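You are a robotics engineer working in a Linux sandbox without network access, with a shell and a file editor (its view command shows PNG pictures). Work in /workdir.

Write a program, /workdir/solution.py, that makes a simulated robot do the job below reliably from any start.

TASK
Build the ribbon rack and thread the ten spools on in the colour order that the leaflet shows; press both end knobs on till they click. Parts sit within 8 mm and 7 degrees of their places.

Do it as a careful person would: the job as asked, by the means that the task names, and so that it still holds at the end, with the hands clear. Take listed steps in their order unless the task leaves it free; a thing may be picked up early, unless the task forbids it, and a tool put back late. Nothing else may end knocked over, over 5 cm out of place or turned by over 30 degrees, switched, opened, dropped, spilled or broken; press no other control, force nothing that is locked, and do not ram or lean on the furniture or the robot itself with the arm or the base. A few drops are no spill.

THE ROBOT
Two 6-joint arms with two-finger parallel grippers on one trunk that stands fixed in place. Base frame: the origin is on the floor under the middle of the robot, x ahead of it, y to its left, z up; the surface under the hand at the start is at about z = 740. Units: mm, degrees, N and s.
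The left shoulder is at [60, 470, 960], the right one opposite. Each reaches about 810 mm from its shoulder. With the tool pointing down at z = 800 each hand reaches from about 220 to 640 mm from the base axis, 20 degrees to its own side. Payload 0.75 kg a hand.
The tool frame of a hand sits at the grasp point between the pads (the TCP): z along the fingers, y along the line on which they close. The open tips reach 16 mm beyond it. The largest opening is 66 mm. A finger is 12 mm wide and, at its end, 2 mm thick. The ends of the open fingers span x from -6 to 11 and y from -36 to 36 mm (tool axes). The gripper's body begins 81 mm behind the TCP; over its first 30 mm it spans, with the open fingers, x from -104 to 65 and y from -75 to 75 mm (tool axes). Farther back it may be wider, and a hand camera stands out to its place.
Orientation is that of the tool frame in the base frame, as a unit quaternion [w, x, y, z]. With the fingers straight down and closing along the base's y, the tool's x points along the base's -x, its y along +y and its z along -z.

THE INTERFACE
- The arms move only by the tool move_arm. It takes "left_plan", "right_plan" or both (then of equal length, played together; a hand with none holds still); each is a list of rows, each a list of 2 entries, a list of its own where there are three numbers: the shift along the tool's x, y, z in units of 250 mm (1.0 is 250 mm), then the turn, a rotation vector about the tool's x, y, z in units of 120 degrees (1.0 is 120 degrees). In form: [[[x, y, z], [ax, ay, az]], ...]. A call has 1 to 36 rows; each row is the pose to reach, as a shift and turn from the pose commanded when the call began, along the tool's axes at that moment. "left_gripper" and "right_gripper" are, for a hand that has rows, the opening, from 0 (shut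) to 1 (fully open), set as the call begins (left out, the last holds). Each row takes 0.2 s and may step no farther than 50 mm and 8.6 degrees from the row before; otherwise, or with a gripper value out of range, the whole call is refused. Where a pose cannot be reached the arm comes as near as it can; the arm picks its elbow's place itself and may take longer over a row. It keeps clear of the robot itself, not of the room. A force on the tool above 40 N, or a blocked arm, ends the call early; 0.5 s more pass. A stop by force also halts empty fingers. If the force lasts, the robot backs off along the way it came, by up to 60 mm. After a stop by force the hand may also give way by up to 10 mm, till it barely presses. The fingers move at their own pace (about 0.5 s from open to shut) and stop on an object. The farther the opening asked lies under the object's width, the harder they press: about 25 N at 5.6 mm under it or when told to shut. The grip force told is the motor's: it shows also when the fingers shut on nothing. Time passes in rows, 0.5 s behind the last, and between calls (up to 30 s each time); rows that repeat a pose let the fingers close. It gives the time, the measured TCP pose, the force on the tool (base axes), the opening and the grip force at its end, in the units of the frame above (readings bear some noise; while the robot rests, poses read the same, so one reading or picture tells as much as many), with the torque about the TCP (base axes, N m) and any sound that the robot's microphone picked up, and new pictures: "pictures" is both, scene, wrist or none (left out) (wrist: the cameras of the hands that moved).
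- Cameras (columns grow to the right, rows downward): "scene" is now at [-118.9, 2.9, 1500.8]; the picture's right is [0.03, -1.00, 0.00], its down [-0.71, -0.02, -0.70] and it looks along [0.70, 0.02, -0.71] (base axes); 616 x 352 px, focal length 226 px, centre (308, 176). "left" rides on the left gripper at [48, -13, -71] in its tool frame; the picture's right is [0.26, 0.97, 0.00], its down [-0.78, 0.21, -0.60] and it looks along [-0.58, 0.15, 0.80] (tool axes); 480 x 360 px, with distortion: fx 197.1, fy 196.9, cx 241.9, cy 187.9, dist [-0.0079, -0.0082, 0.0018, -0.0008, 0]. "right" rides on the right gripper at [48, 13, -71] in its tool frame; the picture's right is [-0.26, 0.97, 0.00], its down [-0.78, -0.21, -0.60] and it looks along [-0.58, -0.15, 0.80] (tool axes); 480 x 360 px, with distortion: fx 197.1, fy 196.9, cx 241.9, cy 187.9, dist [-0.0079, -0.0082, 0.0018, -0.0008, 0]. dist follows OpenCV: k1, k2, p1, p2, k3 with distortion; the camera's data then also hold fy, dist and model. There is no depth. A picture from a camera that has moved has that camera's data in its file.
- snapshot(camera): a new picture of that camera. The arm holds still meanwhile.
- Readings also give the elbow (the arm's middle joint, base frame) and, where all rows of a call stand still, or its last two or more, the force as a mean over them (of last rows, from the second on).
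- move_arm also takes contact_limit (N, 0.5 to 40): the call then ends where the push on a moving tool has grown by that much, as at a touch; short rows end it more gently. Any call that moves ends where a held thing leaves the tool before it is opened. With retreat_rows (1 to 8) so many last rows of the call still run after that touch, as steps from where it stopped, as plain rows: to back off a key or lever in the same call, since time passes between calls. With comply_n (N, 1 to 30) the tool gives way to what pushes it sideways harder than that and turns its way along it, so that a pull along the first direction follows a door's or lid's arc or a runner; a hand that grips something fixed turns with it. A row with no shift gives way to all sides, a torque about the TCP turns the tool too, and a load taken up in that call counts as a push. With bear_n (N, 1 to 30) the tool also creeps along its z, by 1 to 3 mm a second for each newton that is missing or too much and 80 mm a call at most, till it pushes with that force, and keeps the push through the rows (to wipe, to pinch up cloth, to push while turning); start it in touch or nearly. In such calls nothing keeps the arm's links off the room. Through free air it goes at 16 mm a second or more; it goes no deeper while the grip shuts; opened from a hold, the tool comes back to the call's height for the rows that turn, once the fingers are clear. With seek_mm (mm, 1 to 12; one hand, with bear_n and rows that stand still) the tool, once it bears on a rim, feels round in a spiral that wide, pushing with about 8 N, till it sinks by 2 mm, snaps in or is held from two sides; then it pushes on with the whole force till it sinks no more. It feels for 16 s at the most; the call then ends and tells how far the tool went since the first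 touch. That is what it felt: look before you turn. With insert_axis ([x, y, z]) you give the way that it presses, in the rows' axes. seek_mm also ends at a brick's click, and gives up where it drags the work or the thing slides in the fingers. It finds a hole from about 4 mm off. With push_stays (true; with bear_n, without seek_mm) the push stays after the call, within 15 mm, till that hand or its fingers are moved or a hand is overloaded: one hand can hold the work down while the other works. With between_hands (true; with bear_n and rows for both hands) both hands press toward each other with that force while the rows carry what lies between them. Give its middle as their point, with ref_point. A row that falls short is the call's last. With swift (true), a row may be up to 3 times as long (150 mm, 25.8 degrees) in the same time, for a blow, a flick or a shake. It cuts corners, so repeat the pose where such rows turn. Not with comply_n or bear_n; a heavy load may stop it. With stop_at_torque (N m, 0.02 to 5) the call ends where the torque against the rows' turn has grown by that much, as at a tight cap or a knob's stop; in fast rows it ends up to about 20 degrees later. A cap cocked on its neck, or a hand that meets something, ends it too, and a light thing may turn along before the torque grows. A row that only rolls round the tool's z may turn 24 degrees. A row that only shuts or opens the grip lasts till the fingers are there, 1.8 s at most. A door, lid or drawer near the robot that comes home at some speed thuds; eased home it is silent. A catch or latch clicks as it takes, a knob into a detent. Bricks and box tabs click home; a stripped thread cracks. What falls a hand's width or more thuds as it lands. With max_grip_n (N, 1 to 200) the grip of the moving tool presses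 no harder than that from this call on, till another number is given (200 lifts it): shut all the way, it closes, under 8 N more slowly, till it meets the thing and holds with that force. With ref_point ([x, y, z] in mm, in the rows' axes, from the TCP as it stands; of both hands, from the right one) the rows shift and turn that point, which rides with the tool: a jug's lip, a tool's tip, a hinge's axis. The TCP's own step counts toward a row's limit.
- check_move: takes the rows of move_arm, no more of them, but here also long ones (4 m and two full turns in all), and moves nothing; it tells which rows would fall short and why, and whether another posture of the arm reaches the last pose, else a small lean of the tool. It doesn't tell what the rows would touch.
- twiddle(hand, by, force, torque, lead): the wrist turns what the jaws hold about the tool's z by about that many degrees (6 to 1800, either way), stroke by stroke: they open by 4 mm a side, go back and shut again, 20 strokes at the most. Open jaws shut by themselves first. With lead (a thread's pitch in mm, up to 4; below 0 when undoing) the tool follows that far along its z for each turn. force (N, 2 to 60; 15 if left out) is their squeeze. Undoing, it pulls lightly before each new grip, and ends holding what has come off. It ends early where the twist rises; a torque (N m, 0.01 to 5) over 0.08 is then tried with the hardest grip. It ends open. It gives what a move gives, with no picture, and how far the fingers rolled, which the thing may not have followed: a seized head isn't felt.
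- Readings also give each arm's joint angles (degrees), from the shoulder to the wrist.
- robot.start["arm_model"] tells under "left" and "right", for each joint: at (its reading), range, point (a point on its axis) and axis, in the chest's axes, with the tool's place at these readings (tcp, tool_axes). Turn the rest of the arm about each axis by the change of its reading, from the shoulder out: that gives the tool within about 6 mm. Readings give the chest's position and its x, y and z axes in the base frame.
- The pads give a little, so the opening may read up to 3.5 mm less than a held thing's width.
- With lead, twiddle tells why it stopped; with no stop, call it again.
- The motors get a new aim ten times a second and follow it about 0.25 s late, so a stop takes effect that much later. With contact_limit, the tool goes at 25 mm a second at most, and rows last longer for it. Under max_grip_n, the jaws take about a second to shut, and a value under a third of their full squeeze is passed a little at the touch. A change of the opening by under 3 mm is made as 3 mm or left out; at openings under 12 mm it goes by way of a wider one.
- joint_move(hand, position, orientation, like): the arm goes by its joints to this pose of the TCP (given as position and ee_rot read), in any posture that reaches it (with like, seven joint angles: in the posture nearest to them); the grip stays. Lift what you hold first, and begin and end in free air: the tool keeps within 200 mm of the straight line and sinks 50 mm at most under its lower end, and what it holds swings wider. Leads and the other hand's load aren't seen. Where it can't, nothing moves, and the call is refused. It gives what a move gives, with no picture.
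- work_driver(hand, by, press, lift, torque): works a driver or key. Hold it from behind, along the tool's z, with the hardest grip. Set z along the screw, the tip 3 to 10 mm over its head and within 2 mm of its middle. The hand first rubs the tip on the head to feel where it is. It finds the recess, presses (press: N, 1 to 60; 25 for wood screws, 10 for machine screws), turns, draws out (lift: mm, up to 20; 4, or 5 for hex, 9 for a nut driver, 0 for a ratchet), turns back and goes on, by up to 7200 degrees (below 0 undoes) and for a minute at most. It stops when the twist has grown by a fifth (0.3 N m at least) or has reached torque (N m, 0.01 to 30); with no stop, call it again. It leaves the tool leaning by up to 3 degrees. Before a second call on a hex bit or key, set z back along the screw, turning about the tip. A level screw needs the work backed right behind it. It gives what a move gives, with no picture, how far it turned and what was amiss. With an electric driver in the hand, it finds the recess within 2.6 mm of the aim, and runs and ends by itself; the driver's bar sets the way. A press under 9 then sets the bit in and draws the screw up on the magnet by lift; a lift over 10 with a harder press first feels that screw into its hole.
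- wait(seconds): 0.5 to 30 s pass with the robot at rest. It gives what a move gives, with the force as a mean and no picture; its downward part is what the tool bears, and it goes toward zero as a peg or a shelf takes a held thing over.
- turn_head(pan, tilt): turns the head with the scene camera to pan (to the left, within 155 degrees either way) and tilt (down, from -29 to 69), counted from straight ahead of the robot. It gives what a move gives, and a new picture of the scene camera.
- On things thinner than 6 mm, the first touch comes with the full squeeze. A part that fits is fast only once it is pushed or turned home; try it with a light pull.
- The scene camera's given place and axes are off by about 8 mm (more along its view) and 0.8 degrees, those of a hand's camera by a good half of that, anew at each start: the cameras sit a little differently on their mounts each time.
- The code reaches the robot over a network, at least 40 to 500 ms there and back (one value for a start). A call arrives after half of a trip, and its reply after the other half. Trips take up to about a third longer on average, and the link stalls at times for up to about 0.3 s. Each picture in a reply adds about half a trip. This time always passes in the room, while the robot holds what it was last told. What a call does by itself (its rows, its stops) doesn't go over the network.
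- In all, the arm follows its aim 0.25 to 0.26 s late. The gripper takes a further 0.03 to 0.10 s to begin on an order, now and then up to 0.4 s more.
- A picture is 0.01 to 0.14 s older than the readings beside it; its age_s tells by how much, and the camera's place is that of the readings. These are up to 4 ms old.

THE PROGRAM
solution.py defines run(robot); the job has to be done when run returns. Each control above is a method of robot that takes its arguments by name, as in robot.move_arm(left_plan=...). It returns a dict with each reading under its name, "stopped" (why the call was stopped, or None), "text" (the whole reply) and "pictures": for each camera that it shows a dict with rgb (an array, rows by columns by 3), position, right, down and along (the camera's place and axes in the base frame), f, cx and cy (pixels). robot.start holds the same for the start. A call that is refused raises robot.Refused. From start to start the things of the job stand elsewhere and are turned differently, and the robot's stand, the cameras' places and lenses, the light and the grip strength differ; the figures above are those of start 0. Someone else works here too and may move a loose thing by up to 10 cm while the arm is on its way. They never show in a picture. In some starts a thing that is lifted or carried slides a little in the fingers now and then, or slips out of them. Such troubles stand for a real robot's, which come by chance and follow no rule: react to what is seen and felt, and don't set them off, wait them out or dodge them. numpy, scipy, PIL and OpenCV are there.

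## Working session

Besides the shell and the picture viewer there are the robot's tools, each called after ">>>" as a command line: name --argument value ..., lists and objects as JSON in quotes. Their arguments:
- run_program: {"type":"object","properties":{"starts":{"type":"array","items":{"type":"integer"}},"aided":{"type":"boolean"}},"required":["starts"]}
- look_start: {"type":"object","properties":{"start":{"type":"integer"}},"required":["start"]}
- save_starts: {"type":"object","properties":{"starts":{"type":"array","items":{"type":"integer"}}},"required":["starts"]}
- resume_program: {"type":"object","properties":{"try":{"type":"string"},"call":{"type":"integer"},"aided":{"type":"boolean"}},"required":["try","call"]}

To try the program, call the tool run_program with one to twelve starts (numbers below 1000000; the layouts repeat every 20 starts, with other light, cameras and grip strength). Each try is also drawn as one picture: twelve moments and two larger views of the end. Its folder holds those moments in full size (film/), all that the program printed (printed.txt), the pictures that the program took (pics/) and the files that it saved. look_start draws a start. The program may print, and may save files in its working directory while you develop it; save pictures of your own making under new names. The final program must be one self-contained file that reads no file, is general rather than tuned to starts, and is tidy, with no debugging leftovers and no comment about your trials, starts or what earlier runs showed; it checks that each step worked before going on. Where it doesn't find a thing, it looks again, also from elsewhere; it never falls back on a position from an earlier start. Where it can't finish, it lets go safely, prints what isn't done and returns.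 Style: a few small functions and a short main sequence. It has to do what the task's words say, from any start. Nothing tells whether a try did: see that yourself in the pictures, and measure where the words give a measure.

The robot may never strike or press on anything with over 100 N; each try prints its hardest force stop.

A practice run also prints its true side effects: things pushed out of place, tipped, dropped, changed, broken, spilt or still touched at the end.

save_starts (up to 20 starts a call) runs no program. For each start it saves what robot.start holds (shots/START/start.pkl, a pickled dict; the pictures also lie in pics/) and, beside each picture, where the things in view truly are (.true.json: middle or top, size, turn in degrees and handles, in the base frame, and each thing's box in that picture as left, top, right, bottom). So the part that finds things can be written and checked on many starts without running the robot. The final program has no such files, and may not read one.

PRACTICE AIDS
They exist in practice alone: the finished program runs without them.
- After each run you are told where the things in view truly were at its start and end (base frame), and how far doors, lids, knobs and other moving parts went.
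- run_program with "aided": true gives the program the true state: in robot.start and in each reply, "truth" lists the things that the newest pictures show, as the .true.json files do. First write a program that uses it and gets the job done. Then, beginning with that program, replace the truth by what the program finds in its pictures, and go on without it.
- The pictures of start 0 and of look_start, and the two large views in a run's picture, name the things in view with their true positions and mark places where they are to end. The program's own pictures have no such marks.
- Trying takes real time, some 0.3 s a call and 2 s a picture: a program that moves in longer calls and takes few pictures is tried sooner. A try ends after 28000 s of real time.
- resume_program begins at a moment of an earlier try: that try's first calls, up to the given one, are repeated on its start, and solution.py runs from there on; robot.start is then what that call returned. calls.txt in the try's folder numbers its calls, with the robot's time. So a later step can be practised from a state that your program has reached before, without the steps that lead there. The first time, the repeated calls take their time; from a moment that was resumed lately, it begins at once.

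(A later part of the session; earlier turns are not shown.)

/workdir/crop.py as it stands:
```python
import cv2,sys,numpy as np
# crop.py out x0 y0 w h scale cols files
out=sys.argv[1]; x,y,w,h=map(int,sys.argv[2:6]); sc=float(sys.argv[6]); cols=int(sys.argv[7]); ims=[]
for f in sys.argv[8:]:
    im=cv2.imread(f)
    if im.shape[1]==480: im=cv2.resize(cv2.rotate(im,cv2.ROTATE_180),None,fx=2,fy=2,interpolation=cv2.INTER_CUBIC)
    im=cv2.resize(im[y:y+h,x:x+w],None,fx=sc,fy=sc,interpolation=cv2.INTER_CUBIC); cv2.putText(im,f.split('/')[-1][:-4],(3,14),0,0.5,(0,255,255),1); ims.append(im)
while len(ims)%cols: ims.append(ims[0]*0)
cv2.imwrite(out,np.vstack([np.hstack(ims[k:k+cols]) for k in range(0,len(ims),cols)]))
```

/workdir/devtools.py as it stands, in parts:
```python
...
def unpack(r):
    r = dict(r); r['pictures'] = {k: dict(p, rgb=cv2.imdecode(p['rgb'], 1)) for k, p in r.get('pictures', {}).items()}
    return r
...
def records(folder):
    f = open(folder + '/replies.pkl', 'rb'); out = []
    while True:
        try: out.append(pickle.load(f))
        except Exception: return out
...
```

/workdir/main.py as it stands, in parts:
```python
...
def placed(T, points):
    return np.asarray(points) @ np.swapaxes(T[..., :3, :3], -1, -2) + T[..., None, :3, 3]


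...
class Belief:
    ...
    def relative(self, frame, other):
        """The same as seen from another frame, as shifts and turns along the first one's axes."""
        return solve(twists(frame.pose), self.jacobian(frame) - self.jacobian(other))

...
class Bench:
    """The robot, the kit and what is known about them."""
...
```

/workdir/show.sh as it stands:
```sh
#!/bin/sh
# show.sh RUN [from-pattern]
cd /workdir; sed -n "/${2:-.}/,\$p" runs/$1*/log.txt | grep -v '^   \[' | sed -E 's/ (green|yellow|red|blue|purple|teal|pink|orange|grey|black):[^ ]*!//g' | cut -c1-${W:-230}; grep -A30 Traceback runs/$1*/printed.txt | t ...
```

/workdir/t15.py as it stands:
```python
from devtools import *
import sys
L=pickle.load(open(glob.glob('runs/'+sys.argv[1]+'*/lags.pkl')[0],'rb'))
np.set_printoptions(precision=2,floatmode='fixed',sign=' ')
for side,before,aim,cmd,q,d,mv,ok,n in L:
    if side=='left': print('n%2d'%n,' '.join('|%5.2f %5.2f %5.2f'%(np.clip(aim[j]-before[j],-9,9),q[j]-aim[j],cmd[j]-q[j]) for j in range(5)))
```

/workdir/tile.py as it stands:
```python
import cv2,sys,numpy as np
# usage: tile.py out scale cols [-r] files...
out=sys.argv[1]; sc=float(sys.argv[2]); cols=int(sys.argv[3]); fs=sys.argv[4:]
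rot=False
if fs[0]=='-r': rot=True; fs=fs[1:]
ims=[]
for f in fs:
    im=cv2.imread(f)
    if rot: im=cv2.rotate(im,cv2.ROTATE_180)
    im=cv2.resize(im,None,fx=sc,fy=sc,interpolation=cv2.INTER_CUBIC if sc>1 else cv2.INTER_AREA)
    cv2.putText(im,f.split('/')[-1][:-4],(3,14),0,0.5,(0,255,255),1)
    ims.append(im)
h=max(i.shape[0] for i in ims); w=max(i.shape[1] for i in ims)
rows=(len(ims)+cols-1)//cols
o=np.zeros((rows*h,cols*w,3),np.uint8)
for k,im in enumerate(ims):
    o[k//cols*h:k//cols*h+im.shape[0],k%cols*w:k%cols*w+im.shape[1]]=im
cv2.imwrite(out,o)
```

```bash
cd /workdir && ./show.sh 020 | grep -v camera
```

```text
== pick rod
before [190.9    2.38   0.37] base [-0.2   0.26  0.06] lag [ 0.32 -0.26 -1.1  -0.15  0.18  0.27] F [-7.   2.2  0.4]
viewed [191.65   2.33   0.42] base [-0.19  0.24  0.04] lag [ 0.28 -0.34 -1.07 -0.15  0.22  0.23] F [-3.9  0.7  2. ]
viewed [192.01   1.41   0.26] base [-0.11  0.19  0.  ] lag [ 0.26 -0.38 -1.06 -0.15  0.25  0.21] F [-4.2  1.6  1.6]
moved 181 [180.76   2.55   0.49] base [-0.09  0.16 -0.01] lag [-0.17 -0.68 -0.75 -0.19 -0.03 -0.06] F [-9.   4.1  0.9]
moved 174 [175.13   3.21   1.32] base [-0.09  0.15 -0.01] lag [-0.31 -0.33 -1.28  0.05  0.26 -0.38] F [-9.1  3.2  1.7]
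moved 157 [167.61   2.65   0.15] base [-0.21 -0.85  0.12] lag [-1.2  -0.27 -1.43 -0.4   0.17 -0.55] F [-8.7  6.2  2.2]
```

```bash
cd /workdir && sed -n '/^before/,$p' runs/020_start0/log.txt | sed -E 's/ (green|yellow|red|blue|purple|teal|pink|orange|grey|black):[^ ]*!//g' | cut -c1-150; python t15.py 020 | tail -8; python crop.py view/a.png 200 150 560 420 0.9 3 runs/020_start0/ov/0{51,53,55}.jpg
```

```text
before [190.9    2.38   0.37] base [-0.2   0.26  0.06] lag [ 0.32 -0.26 -1.1  -0.15  0.18  0.27] F [-7.   2.2  0.4]
   [48] r n32 miss [-0.3  0.1 -2.1] q [ 50.  48.  54.  47.  26. 100.] F [-10.1 -11.3   0.2] open 66.1
[48] right camera 0.2s kit:446/0.90/0.82 rod:69/0.83/0.74
viewed [191.65   2.33   0.42] base [-0.19  0.24  0.04] lag [ 0.28 -0.34 -1.07 -0.15  0.22  0.23] F [-3.9  0.7  2. ]
   [49] r n11 miss [-0.6  0.8 -1.7] q [58. 51. 40. 11. 43. 48.] F [-11.  -17.2  -2.2] open 66.1
[49] right camera 0.1s kit:163/0.83/0.87 rod:110/0.85/0.67
viewed [192.01   1.41   0.26] base [-0.11  0.19  0.  ] lag [ 0.26 -0.38 -1.06 -0.15  0.25  0.21] F [-4.2  1.6  1.6]
   [50] l n4 miss [ 0.  -0.9 -0.7] q [-20.  37.  80.  -1.  65.  74.] F [-10.1   5.2   0.2] open 11.0
[50] left camera 0.7s kit:182/0.78/0.81 rod:44/0.77/0.84
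[51] right camera 0.3s kit:167/0.86/0.86 rod:109/0.67/0.64
moved 181 [180.76   2.55   0.49] base [-0.09  0.16 -0.01] lag [-0.17 -0.68 -0.75 -0.19 -0.03 -0.06] F [-9.   4.1  0.9]
   [52] l n3 miss [-0.7  0.5 -0.5] q [-21.  37.  79.  -2.  65.  73.] F [-7.6  3.9  0.8] open 11.0
[52] left camera 0.7s kit:152/0.74/0.83 rod:44/0.86/0.87
[53] right camera 0.3s kit:128/0.89/0.86 rod:85/0.73/0.74
moved 174 [175.13   3.21   1.32] base [-0.09  0.15 -0.01] lag [-0.31 -0.33 -1.28  0.05  0.26 -0.38] F [-9.1  3.2  1.7]
   [54] l n9 miss [ 2.4  9.5 -0.3] q [-22.  38.  77.  -0.  67.  71.] F [-12.7   8.6   2.1] open 11.0
[54] left camera 0.8s kit:163/0.67/0.85 rod:44/0.89/0.85
[55] right camera 0.3s kit:129/0.88/0.87 rod:79/0.75/0.68
moved 157 [167.61   2.65   0.15] base [-0.21 -0.85  0.12] lag [-1.2  -0.27 -1.43 -0.4   0.17 -0.55] F [-8.7  6.2  2.2]
n 1 |-0.00  0.02  0.36 |-0.00  0.04 -0.49 | 0.14 -0.18 -0.10 |-0.01  0.16 -0.08 | 0.11 -0.05 -0.08
n 1 |-0.02  0.04  0.35 |-0.04  0.04 -0.49 | 0.18 -0.14 -0.07 |-0.16  0.18 -0.10 | 0.05 -0.10 -0.03
n 1 |-0.04  0.04  0.34 |-0.04 -0.05 -0.40 | 0.14  0.02 -0.17 |-0.18  0.20 -0.13 | 0.10 -0.17  0.03
n 5 |-0.02  0.22  0.17 |-5.61  0.02 -1.84 |-0.84 -0.05 -0.85 |-2.49 -0.25  0.12 | 6.08  0.15  0.02
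n21 | 9.00  0.08  0.32 | 8.27 -0.19 -0.26 |-9.00  0.11 -1.10 |-9.00  0.09 -0.15 | 9.00 -0.04  0.18
n 4 |-1.12 -0.16 -0.16 | 0.66  0.16 -0.53 |-1.06 -0.13 -0.91 |-0.08  0.17 -0.25 | 0.56  0.00  0.14
n 3 |-0.49  0.07 -0.33 | 0.10 -0.15 -0.29 |-0.56  0.38 -1.37 |-0.43 -0.15  0.06 | 0.25 -0.28  0.31
n 9 |-2.32  0.93 -1.21 | 1.69 -0.14 -0.23 |-2.98  0.33 -1.48 | 1.37  0.47 -0.40 | 1.76  0.02  0.20
```

View /workdir/view/a.png

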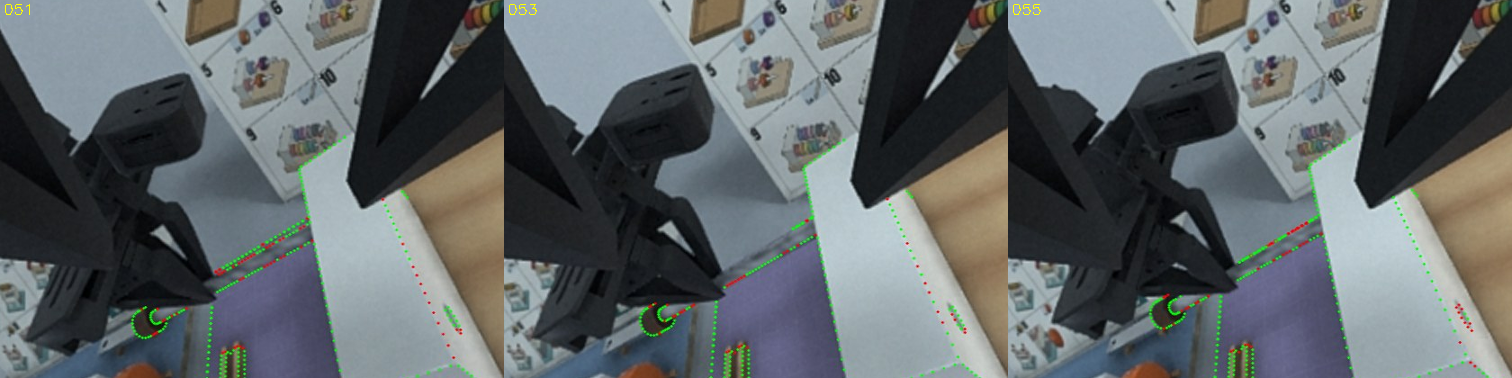

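```bash
cd /workdir && df -h /workdir | tail -1 && cat > playback.py <<'E'
"""playback.py RUN : runs that run's solution.py (with the present main.py) against its recorded replies."""
import sys, runpy, shutil
from devtools import *
import devtools
class Done(BaseException): pass
class Playback:
    class Refused(Exception): pass
    def __init__(s, folder):
        s.R = records(folder); s.start = unpack(s.R[0][2]); s.k = 0
    def __getattr__(s, name):
        def call(**kw):
            s.k += 1
            if s.k >= len(s.R): raise Done
            n, k, r = s.R[s.k]
            if n != name or set(k) != set(kw): print('diverged at', s.k, n, list(k), name, list(kw)); raise Done
            return unpack(r)
        return call
def play(run, source=None):
    folder = os.path.abspath(glob.glob('/workdir/runs/' + run + '*')[0]); robot = Playback(folder)
    shutil.rmtree('/workdir/view/play', ignore_errors=True); os.makedirs('/workdir/view/play'); os.chdir('/workdir/view/play')
    try: runpy.run_path(source or folder + '/solution.py')['run'](robot)
    except Done: pass
if __name__ == '__main__': play(*sys.argv[1:])
E
cat > t17.py <<'E'
from playback import *
import main as m
from main import *
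obs=m.Bench.observe
def o(self,shot,camera):
    fit=obs(self,shot,camera); arm=self.arms[0]; rod=self.rods[0]
    if arm.held:
        pts=placed(inv(arm.tool.pose)@rod.pose,[-169.7*Y,10*Y])
        J=self.belief.relative(rod,self.upright); C=J@self.belief.cov@J.T; A=np.c_[np.eye(3),np.radians(np.cross(np.eye(3),-169.7*Y)).T]
        R=(inv(self.upright.pose)@rod.pose)[:3,:3]
        print(self.robot.calls,camera.name,'tip/head in hand',pts.ravel(),'tip in upright',placed(inv(self.upright.pose)@rod.pose,[-169.7*Y])[0]-(43,21,69.2),'sd',np.sqrt(np.diag(R@A@C@A.T@R.T)),fit.agreement[rod])
    return fit
m.Bench.observe=o
play('020')
E
python t17.py; python tile.py view/a.png 0.75 2 runs/020_start0/ov/0{48,50}.jpg
```

```text
/dev/vda        252G  1.7G   80G   3% /
46 left camera tip/head in hand [-103.66    0.07    8.56   76.04    0.28    8.2 ] tip in upright [-173.62 -168.32  -13.34] sd [0.94 0.88 1.51] (42, np.float64(0.8571428571428571))
47 left camera tip/head in hand [-103.63    0.31    8.23   76.07    0.12    8.46] tip in upright [ 0.69 21.2   2.28] sd [0.5  0.98 1.74] (43, np.float64(0.7906976744186046))
48 right camera tip/head in hand [-103.25    0.23    7.82   76.45    0.11    8.24] tip in upright [ 0.86 21.95  2.17] sd [0.44 0.71 1.33] (69, np.float64(0.8260869565217391))
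49 right camera tip/head in hand [-103.06    0.49    9.07   76.64    0.06    8.19] tip in upright [ 1.27 22.31  0.63] sd [0.34 0.46 0.61] (110, np.float64(0.8545454545454545))
50 left camera tip/head in hand [-103.16    0.58    9.06   76.54   -0.      8.21] tip in upright [-0.43 11.14 -0.82] sd [0.3  0.57 0.9 ] (44, np.float64(0.7727272727272727))
51 right camera tip/head in hand [-103.17    0.68   10.16   76.52    0.04    8.34] tip in upright [-0.43 11.06 -2.51] sd [0.31 0.51 0.63] (109, np.float64(0.6697247706422018))
52 left camera tip/head in hand [-103.17    0.72    9.88   76.53   -0.03    8.38] tip in upright [-1.02  5.45 -0.29] sd [0.28 0.6  0.89] (44, np.float64(0.8636363636363636))
53 right camera tip/head in hand [-103.03    0.67    6.65   76.65    0.04    8.72] tip in upright [-1.02  5.43  3.04] sd [1.22 1.62 1.34] (85, np.float64(0.7294117647058823))
54 left camera tip/head in hand [-102.4    -0.26    6.01   77.27    0.51    8.89] tip in upright [ 2.53 -1.67 -0.64] sd [0.51 1.2  1.16] (44, np.float64(0.8863636363636364))
55 right camera tip/head in hand [-103.28   -0.23    6.28   76.4     0.56    9.18] tip in upright [ 2.5  -2.09 -0.87] sd [0.46 0.82 0.88] (79, np.float64(0.7468354430379747))
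```

View /workdir/view/a.png

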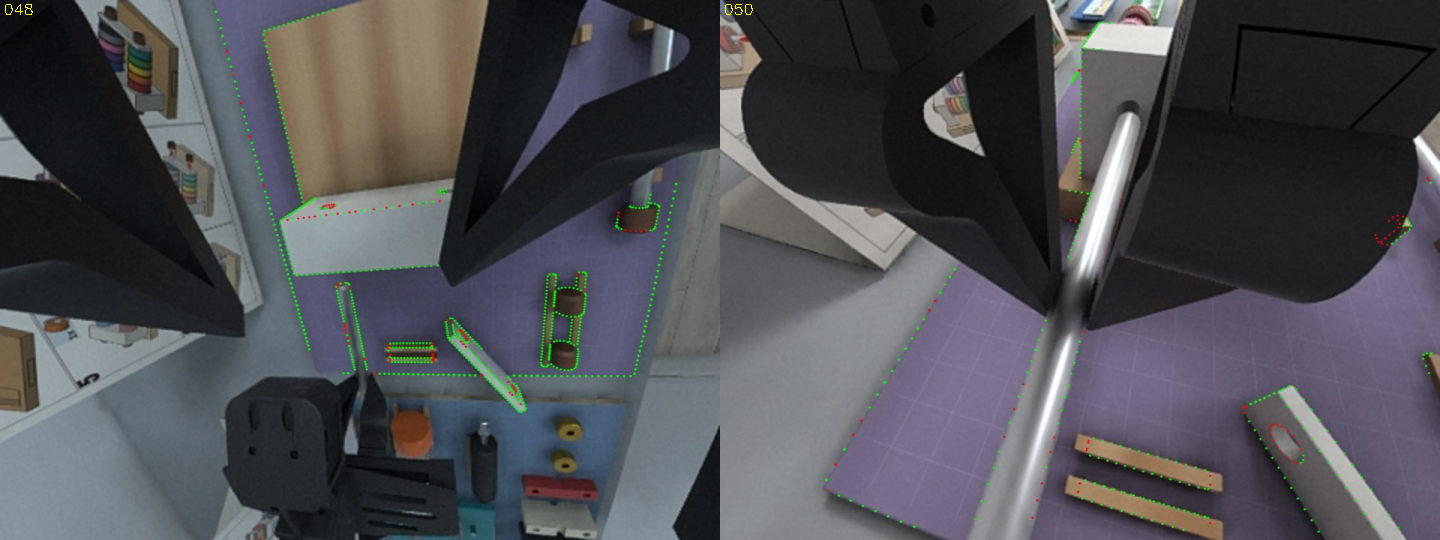

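```bash
cd /workdir && ls runs/020_start0/pics | head -20 | tr '\n' ' '; python - <<'E'
from devtools import *
R=records('runs/020_start0'); ims=[]
for k in (46,47,50,52,54):
    im=unpack(R[k-36][2])['pictures']['left']['rgb'][::-1,::-1,::-1]
    c=cv2.resize(im[20:130,235:305],None,fx=4.4,fy=4.4,interpolation=cv2.INTER_CUBIC); ims.append(c)
cv2.imwrite('view/a.png',np.hstack(ims))
E
```

```text
052_left.json 052_left.png 053_left.json 053_left.png 055_left.json 055_left.png 064_left.json 064_left.png 066_left.json 066_left.png 067_right.json 067_right.png 069_right.json 069_right.png 070_left.json 070_left.png 071_right.json 071_right.png 073_left.json 073_left.png 
```

View /workdir/view/a.png

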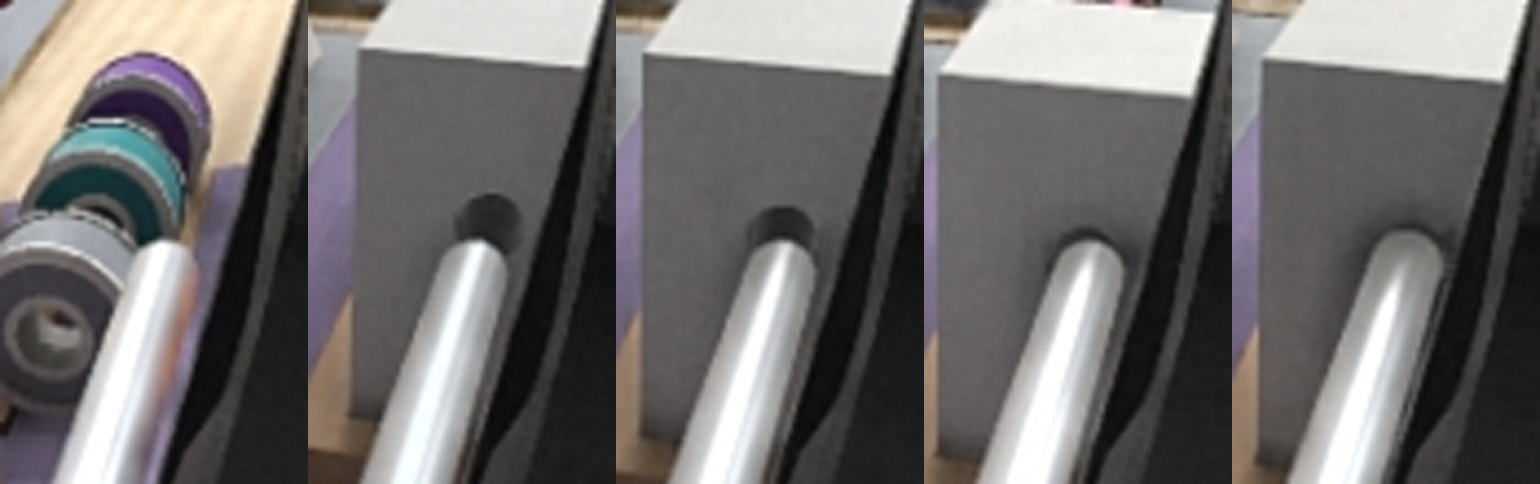

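```bash
cd /workdir && ls && wc -l src/*.py && cat src/a_shapes.py src/b_belief.py
```

```text
__pycache__
armdata.pkl
ba.pkl
base0.py
build.sh
crop.py
dev.py
devtools.py
main.py
pics
playback.py
plot.py
pnp0.py
poses0.pkl
replay.py
runs
shots
show.sh
solution.py
src
start0
t1.py
t10.py
t11.py
t12.py
t13.py
t14.py
t15.py
t16.py
t17.py
t2.py
t2.txt
t3.py
t4.py
t5.py
t6.py
t7.py
t8.py
t9.py
tile.py
view
vis0.py
  298 src/a_shapes.py
  105 src/b_belief.py
  300 src/c_vision.py
  211 src/d_arm.py
   87 src/e_parts.py
  182 src/f_bench.py
   87 src/g_handling.py
   51 src/h_fitting.py
   27 src/z_main.py
 1348 total
"""Builds the ribbon rack of the leaflet with two arms.

The kit, its parts and both arms form one tree of frames. A Kalman filter fits the edges of their
models to the hand cameras' pictures, which also calibrates the arms. A planner picks hand and grasp
for each part, and each step is checked in new pictures. Units are mm, degrees and N.
"""
import functools
import itertools

import cv2
import numpy as np
from numpy.linalg import inv, norm, solve
from scipy.linalg import block_diag
from scipy.spatial import ConvexHull
from scipy.spatial.transform import Rotation

# ---------------------------------------------------------------- poses

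X, Y, Z = np.eye(3)


def pose(place=(0, 0, 0), turn=(0, 0, 0)):
    """4 x 4 pose(s) from place(s) and rotation vector(s)."""
    place, turn = np.broadcast_arrays(np.asarray(place, float), np.asarray(turn, float))
    T = np.zeros(place.shape[:-1] + (4, 4))
    matrices = Rotation.from_rotvec(np.radians(turn).reshape(-1, 3)).as_matrix()
    T[..., :3, :3] = matrices.reshape(place.shape + (3,))
    T[..., :3, 3] = place
    T[..., 3, 3] = 1
    return T


def stepped(steps):
    """Pose(s) from shift and turn in one vector."""
    return pose(steps[..., :3], steps[..., 3:])


def turned(axis, angles):
    return pose(turn=np.multiply.outer(angles, axis))


def placed(T, points):
    return np.asarray(points) @ np.swapaxes(T[..., :3, :3], -1, -2) + T[..., None, :3, 3]


def gap(A, B):
    """Shift and turn from B to A, along the axes of B."""
    D = inv(B) @ A
    return np.r_[D[:3, 3], Rotation.from_matrix(D[:3, :3]).as_rotvec(degrees=True)]


def unit(v):
    return v / np.maximum(norm(v, axis=-1, keepdims=True), 1e-9)


def angle(a, b):
    return np.degrees(np.arccos(np.clip(np.sum(unit(a) * unit(b), -1), -1, 1)))


def twists(T):
    """The world twists (6 x 6, mm and rad) of unit shifts and turns along a frame's own axes."""
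    R, spin = T[:3, :3], np.radians(T[:3, :3])
    return np.block([[R, np.cross(T[:3, 3], spin.T).T], [np.zeros((3, 3)), spin]])


# ---------------------------------------------------------------- shapes

# Each paint: mean and spread of log(red / green), log(blue / green) and log brightness.
PAINTS = {
    "any": (0, 0, 0, 9, 9, 9),
    "mat": (.09, .22, 0, .03, .05, .45),
    "wood": (.22, -.29, .1, .06, .09, .55),
    "slot": (.27, -.32, -.3, .06, .09, .5),
    "white": (.02, -.02, .4, .04, .05, .45),
    "hole": (.03, -.03, -.5, .2, .2, .8),
    "steel": (.01, .02, .35, .05, .07, .6),
    "brown": (.29, -.19, -.5, .07, .09, .45),
    "card": (.03, -.02, .4, .07, .08, .6),
    "hand": (0, 0, -1, .1, .1, .6),
    "red": (.95, .03, -.3, .28, .1, .55),
    "orange": (.54, -.68, 0, .12, .25, .55),
    "yellow": (.13, -.95, .15, .07, .3, .6),
    "green": (-.58, -.53, -.1, .17, .16, .55),
    "teal": (-.75, .04, -.1, .25, .06, .55),
    "blue": (-.38, .55, -.1, .16, .14, .55),
    "purple": (.38, .64, -.1, .12, .15, .55),
    "pink": (.49, .28, .3, .11, .07, .55),
    "grey": (-.02, .04, .2, .045, .05, .45),
    "black": (0, .04, -.75, .06, .07, .45),
}
PAINT = {name: k for k, name in enumerate(PAINTS)}
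PAINT_MEAN, PAINT_SPREAD = np.hsplit(np.array(list(PAINTS.values()), float), 2)


class Shape:
    def __init__(self, paint, corners):
        self.paint, self.corners = PAINT[paint], np.array(corners, float)
        self.middle = (self.corners.min(0) + self.corners.max(0)) / 2
        self.bound = norm(self.corners - self.middle, axis=1).max()


class Block(Shape):
    """A convex polyhedron. Its edges carry a sample every `pitch` mm, or none."""

    def __init__(self, paint, corners, pitch=4):
        super().__init__(paint, corners)
        hull = ConvexHull(self.corners)
        self.planes = np.unique(hull.equations.round(6), axis=0)
        self.points, self.tangents = np.zeros((2, 0, 3))
        for face, others in enumerate(hull.neighbors if pitch else []):
            for k, other in enumerate(others):
                if face < other and hull.equations[face, :3] @ hull.equations[other, :3] < .95:
                    a, b = self.corners[np.delete(hull.simplices[face], k)]
                    count = int(norm(b - a) / pitch) + 1
                    along = (np.arange(count)[:, None] + .5) / count
                    self.points = np.vstack([self.points, a + along * (b - a)])
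                    self.tangents = np.vstack([self.tangents, [unit(b - a)] * count])

    def edges(self, eye):
        return self.points, self.tangents

    def hit(self, eye, rays):
        """How far each ray goes to this shape, and which face it meets."""
        slope = rays @ self.planes[:, :3].T + 1e-12
        reach = -(self.planes[:, :3] @ eye + self.planes[:, 3]) / slope
        entries = np.where(slope < 0, reach, -np.inf)
        enter, leave = entries.max(1), np.where(slope > 0, reach, np.inf).min(1)
        return np.where((enter > 0) & (enter < leave), enter, np.inf), entries.argmax(1)

    def distance(self, points):
        return (points @ self.planes[:, :3].T + self.planes[:, 3]).max(-1)


class Drum(Shape):
    """A cylinder whose axis runs along y."""

    def __init__(self, paint, radius, ends, x=0., z=0.):
        self.radius, self.ends, self.axis = radius, ends, np.array([x, 0, z])
        ring = turned(Y, np.linspace(0, 360, int(12 + radius), endpoint=False))[:, :3, 0]
        super().__init__(paint, np.vstack([self.axis + radius * ring + y * Y for y in ends]))
        self.tangents = np.tile(np.cross(ring, Y), (2, 1))
        self.stations = np.linspace(*ends, int((ends[1] - ends[0]) / 3) + 2)[1:-1, None] * Y

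    def edges(self, eye):
        out = (eye - self.axis) * (1, 0, 1)
        lean = min(self.radius / norm(out), 1)
        sides = [unit(out) * lean + np.cross(unit(out), Y) * s * np.sqrt(1 - lean ** 2) for s in (1, -1)]
        points = np.vstack([self.corners] + [self.axis + self.radius * s + self.stations for s in sides])
        return points, np.vstack([self.tangents, np.tile(Y, (2 * len(self.stations), 1))])

    def hit(self, eye, rays):
        flat, start = rays[:, ::2], (eye - self.axis)[::2]
        square = (flat ** 2).sum(1) + 1e-12
        middle = -(flat @ start) / square
        half = middle ** 2 - (start @ start - self.radius ** 2) / square
        chord = np.sqrt(np.maximum(half, 0))
        caps = np.sort((np.array(self.ends) - eye[1]) / (rays[:, 1:2] + 1e-12), 1)
        enter, leave = np.maximum(middle - chord, caps[:, 0]), np.minimum(middle + chord, caps[:, 1])
        return np.where((half > 0) & (enter > 0) & (enter < leave), enter, np.inf), enter == caps[:, 0]

    def distance(self, points):
        out = norm((points - self.axis)[..., ::2], axis=-1) - self.radius
        return np.maximum(out, np.maximum(self.ends[0] - points[..., 1], points[..., 1] - self.ends[1]))


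def box(paint, x, y, z, pitch=4):
    return Block(paint, list(itertools.product(x, y, z)), pitch)


def around(middle, half):
    return middle - half, middle + half


def loft(paint, sections, pitch=None):
    """A block through rectangles, each given as (z, x range, y range)."""
    return Block(paint, [(x, y, z) for z, xs, ys in sections for x in xs for y in ys], pitch)


# ---------------------------------------------------------------- the kit

# The kit's frame lies on the mat under the middle of the slot; y runs along the rods to their heads.
TABLE_HEIGHT, MAT_THICKNESS = 740, 9
MAT = (-224.8, 134.2), (-351, 212.6)
BASE, BASE_TOP = ((-83.8, 83.8), (-152.9, 34.8)), 27.4
SLOT, SLOT_FLOOR = (around(0, 70.55), around(0, 21.35)), 6.5
SPOOL_RAILS = {-170: (-337, -189.2), -87: (-337, -189.2), -4: (-337, -245), 79: (-337, -245)}
ROD_RESTS = [(x, y) for x in (-133.4, -189.4) for y in (-104.2, -1)]
HOLES, HOLE_HEIGHT, UPRIGHT_HALF = (-43, 43), 69.2, 21
ROD_LENGTH, HEAD_LENGTH, SPOOL_WIDTH = 169.7, 19, 20

# The leaflet's colours, from the upright outward: on the near rod and on the far rod.
COLOUR_ORDER = [("red", "blue"), ("orange", "purple"), ("yellow", "pink"), ("green", "grey"), ("teal", "black")]

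# Where the kit's rails hold each part, which is where it is looked for first.
SPOOL_HOMES = {"green": (-170, -319), "black": (-170, -263), "orange": (-170, -207), "purple": (-87, -319),
               "teal": (-87, -263), "grey": (-87, -207), "yellow": (-4, -319), "blue": (-4, -263),
               "red": (79, -319), "pink": (79, -263)}
ROD_HOMES = [(-133.4, 21.3, 18), (-189.4, 21.3, 18)]
KNOB_HOMES = [(-150.2, 109.2, 11.9), (-150.2, 172.2, 11.9)]
UPRIGHT_HOME, TIE_HOME = (4.8, 93.2, 0), (4.8, 176, 16)


def kit_shapes():
    shapes = [box("mat", *MAT, (-.1, 0), 6)]
    for side in (1, -1):
        shapes += [box("wood", around(x + side * 18.6, 2.9), y, (0, 5.2)) for x, y in SPOOL_RAILS.items()]
        shapes += [box("wood", around(x + side * 8.85, 3.45), around(y, 4.8), (0, 17.8)) for x, y in ROD_RESTS]
        shapes += [box("wood", around(KNOB_HOMES[0][0] + side * 12.55, 2.85), (86, 195.6), (0, 4)),
                   box("wood", around(TIE_HOME[0], 25), around(TIE_HOME[1] + side * 7.55, 2.95), (0, 7.9))]
    return shapes


def room_shapes():
    """What the hands keep clear of besides the kit: the table, the leaflets and the kits next to this one."""
    return [box("any", (-260, 400), (-900, 700), (-60, -MAT_THICKNESS), None),
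            loft("any", [(-9, (158, 260), (-900, 700)), (215, (200, 260), (-900, 700))]),
            box("any", (-180, 160), (290, 700), (-9, 50), None), box("any", (-180, 160), (-900, -420), (-9, 30), None)]


def within(points, ranges):
    return np.all([(low < points[:, k]) & (points[:, k] < high) for k, (low, high) in enumerate(ranges)], axis=0)


def base_shapes():
    return [box("wood", *BASE, (0, BASE_TOP)), box("slot", *SLOT, around(BASE_TOP, .02))]


def upright_shapes():
    return [box("white", around(0, 69.9), around(0, 20.9), (0, 96.9))] + [
        Drum("hole", 6.2, around(0, 20.92), x, HOLE_HEIGHT) for x in HOLES]


def tie_shapes():
    return [box("white", around(0, 60), around(0, 3.8), around(0, 15.9))] + [
        Drum("hole", 7.3, around(0, 3.82), x) for x in HOLES]


def rod_shapes():
    return [Drum("steel", 5.5, (-167.7, 0)), Drum("brown", 11.9, (0, 16.8))]


def knob_shapes():
    return [Drum("brown", 11.9, (-7.7, 9.8)), Drum("hole", 7, (7, 9.82))]


def spool_shapes(colour):
    return [Drum(colour, 22.7, around(0, 8.5)), Drum("card", 24, (-10.1, -8.5)), Drum("card", 24, (8.5, 10.1)),
            Drum(colour, 19.9, around(0, 10.12)), Drum("card", 12, around(0, 10.14)),
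            Drum("hole", 8.8, around(0, 10.16))]


# A finger's cross-sections in the tool frame, with y counted outward from its pad.
FINGER = [(16, (-4, 7), (0, 2)), (-20, (-17, 18), (1, 15)), (-55, (-30, 28), (4, 23)), (-81, (-25, 25), (4, 23))]


@functools.cache
def hand_shapes(opening):
    shapes = [box("hand", (-36, 22), around(0, 75), (-110, -81), None),
              box("hand", (-38, 30), around(0, 30), (-225, -110), None),
              box("hand", (-115, -58), around(0, 22), (-148, -88), None),
              box("hand", (40, 66), around(0, 30), (-100, -76), None)]
    for side in (1, -1):
        sections = [(z, x, side * np.add(y, opening / 2)) for z, x, y in FINGER]
        shapes += [loft("hand", sections[:2]), loft("hand", sections[1:])]
    return shapes


def cast(shapes, eye, rays):
    """For each unit ray: how far it goes to the nearest shape, the paint there and a number for the face."""
    reach, paint, face = np.full(len(rays), np.inf), np.zeros(len(rays), int), np.zeros(len(rays), int)
    for shape in shapes:
        toward = shape.middle - eye
        clear = toward @ toward - shape.bound ** 2
        near = np.flatnonzero(rays @ toward > (np.sqrt(clear) if clear > 0 else -np.inf))
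        if len(near):
            length, side = shape.hit(eye, rays[near])
            first = length < reach[near]
            near = near[first]
            reach[near], paint[near], face[near] = length[first], shape.paint, side[first]
    return reach, paint, face


def skin(shapes, pitch):
    """Points on the outside of some shapes, the way that each faces and its paint."""
    corners = np.vstack([shape.corners for shape in shapes])
    low, size = corners.min(0), np.ptp(corners, axis=0)
    counts = np.maximum(np.round(size / pitch), 2)
    grid = np.array(list(itertools.product(*[(np.arange(n) + .5) / n for n in counts]))) * size + low
    found = []
    for axis, side in itertools.product(range(3), (1, -1)):
        outward = side * np.eye(3)[axis]
        eye = low + size / 2 + 1e5 * outward
        rays = unit(grid[grid[:, axis] == grid[0, axis]] - eye)
        reach, paint, _ = cast(shapes, eye, rays)
        met = np.isfinite(reach)
        area = np.prod(np.delete(size / counts, axis))
        found.append((eye + rays[met] * reach[met, None], np.tile(area * outward, (met.sum(), 1)), paint[met]))
    return [np.concatenate(column) for column in zip(*found)]


# ---------------------------------------------------------------- what is believed

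class Frame:
    """A node of the tree. Six numbers of the filter's state correct its pose within its parent."""

    def __init__(self, name, parent, local=np.eye(4), shapes=()):
        self.name, self.parent, self.local, self.shapes = name, parent, local, shapes

    @property
    def pose(self):
        return self.parent.pose @ self.local if self.parent else self.local

    def twists(self):
        return twists(self.pose)

    def correct(self, step):
        self.local = self.local @ stepped(step)

    def rides_on(self, other):
        return self is other or self.parent is not None and self.parent.rides_on(other)

    def distance(self, points):
        """How far world points lie outside this frame's shapes."""
        points = placed(inv(self.pose), points)
        return np.min([shape.distance(points) for shape in self.shapes], axis=0)


def spread(mm, degrees):
    return np.r_[np.broadcast_to(mm, 3), np.broadcast_to(degrees, 3)].astype(float)


class Belief:
    """All frames and the covariance of their errors."""

    def __init__(self):
        self.frames, self.cov = [], np.zeros((0, 0))

    def add(self, frame, doubt):
        self.frames.append(frame)
        self.cov = block_diag(self.cov, np.diag(np.square(doubt)))
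        return frame

    def span(self, frame):
        start = 6 * self.frames.index(frame)
        return slice(start, start + 6)

    def jacobian(self, frame):
        """The world twist of a frame for each number of the state."""
        J = np.zeros((6, len(self.cov)))
        while frame:
            J[:, self.span(frame)] = frame.twists()
            frame = frame.parent
        return J

    def relative(self, frame, other):
        """The same as seen from another frame, as shifts and turns along the first one's axes."""
        return solve(twists(frame.pose), self.jacobian(frame) - self.jacobian(other))

    def correct(self, step):
        for frame, part in zip(self.frames, step.reshape(-1, 6)):
            if part.any():
                frame.correct(part)

    def save(self):
        return [dict(vars(frame)) for frame in self.frames]

    def restore(self, saved):
        for frame, values in zip(self.frames, saved):
            vars(frame).update(values)

    def loosen(self, frame, doubt, keep=1., axes=None):
        """Adds doubt about a frame, along its own axes or others, after scaling down the doubt that there was."""
        span = self.span(frame)
        self.cov[span] *= keep
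        self.cov[:, span] *= keep
        steps = doubt * (np.eye(6) if axes is None else solve(twists(frame.pose), twists(axes)))
        self.cov[span, span] += steps @ steps.T

    def attach(self, frame, parent):
        """Lets a frame ride on another parent from now on."""
        change = np.eye(len(self.cov))
        change[self.span(frame)] = self.relative(frame, parent)
        self.cov = change @ self.cov @ change.T
        frame.local, frame.parent = inv(parent.pose) @ frame.pose, parent

    def put(self, frame, T, doubt):
        frame.local = inv(frame.parent.pose) @ T if frame.parent else T
        self.loosen(frame, doubt, keep=0)

    def bodies(self):
        return [frame for frame in self.frames if frame.shapes]


def render(bodies, eye, rays):
    """Casts rays at several bodies: reach, paint and face of what each meets first."""
    nearest = cast([], eye, rays)
    for k, body in enumerate(bodies):
        T = body.pose
        reach, paint, face = cast(body.shapes, (eye - T[:3, 3]) @ T[:3, :3], rays @ T[:3, :3])
        first = reach < nearest[0]
        for whole, part in zip(nearest, (reach, paint, face + 100 * k)):
            whole[first] = part[first]
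    return nearest
```

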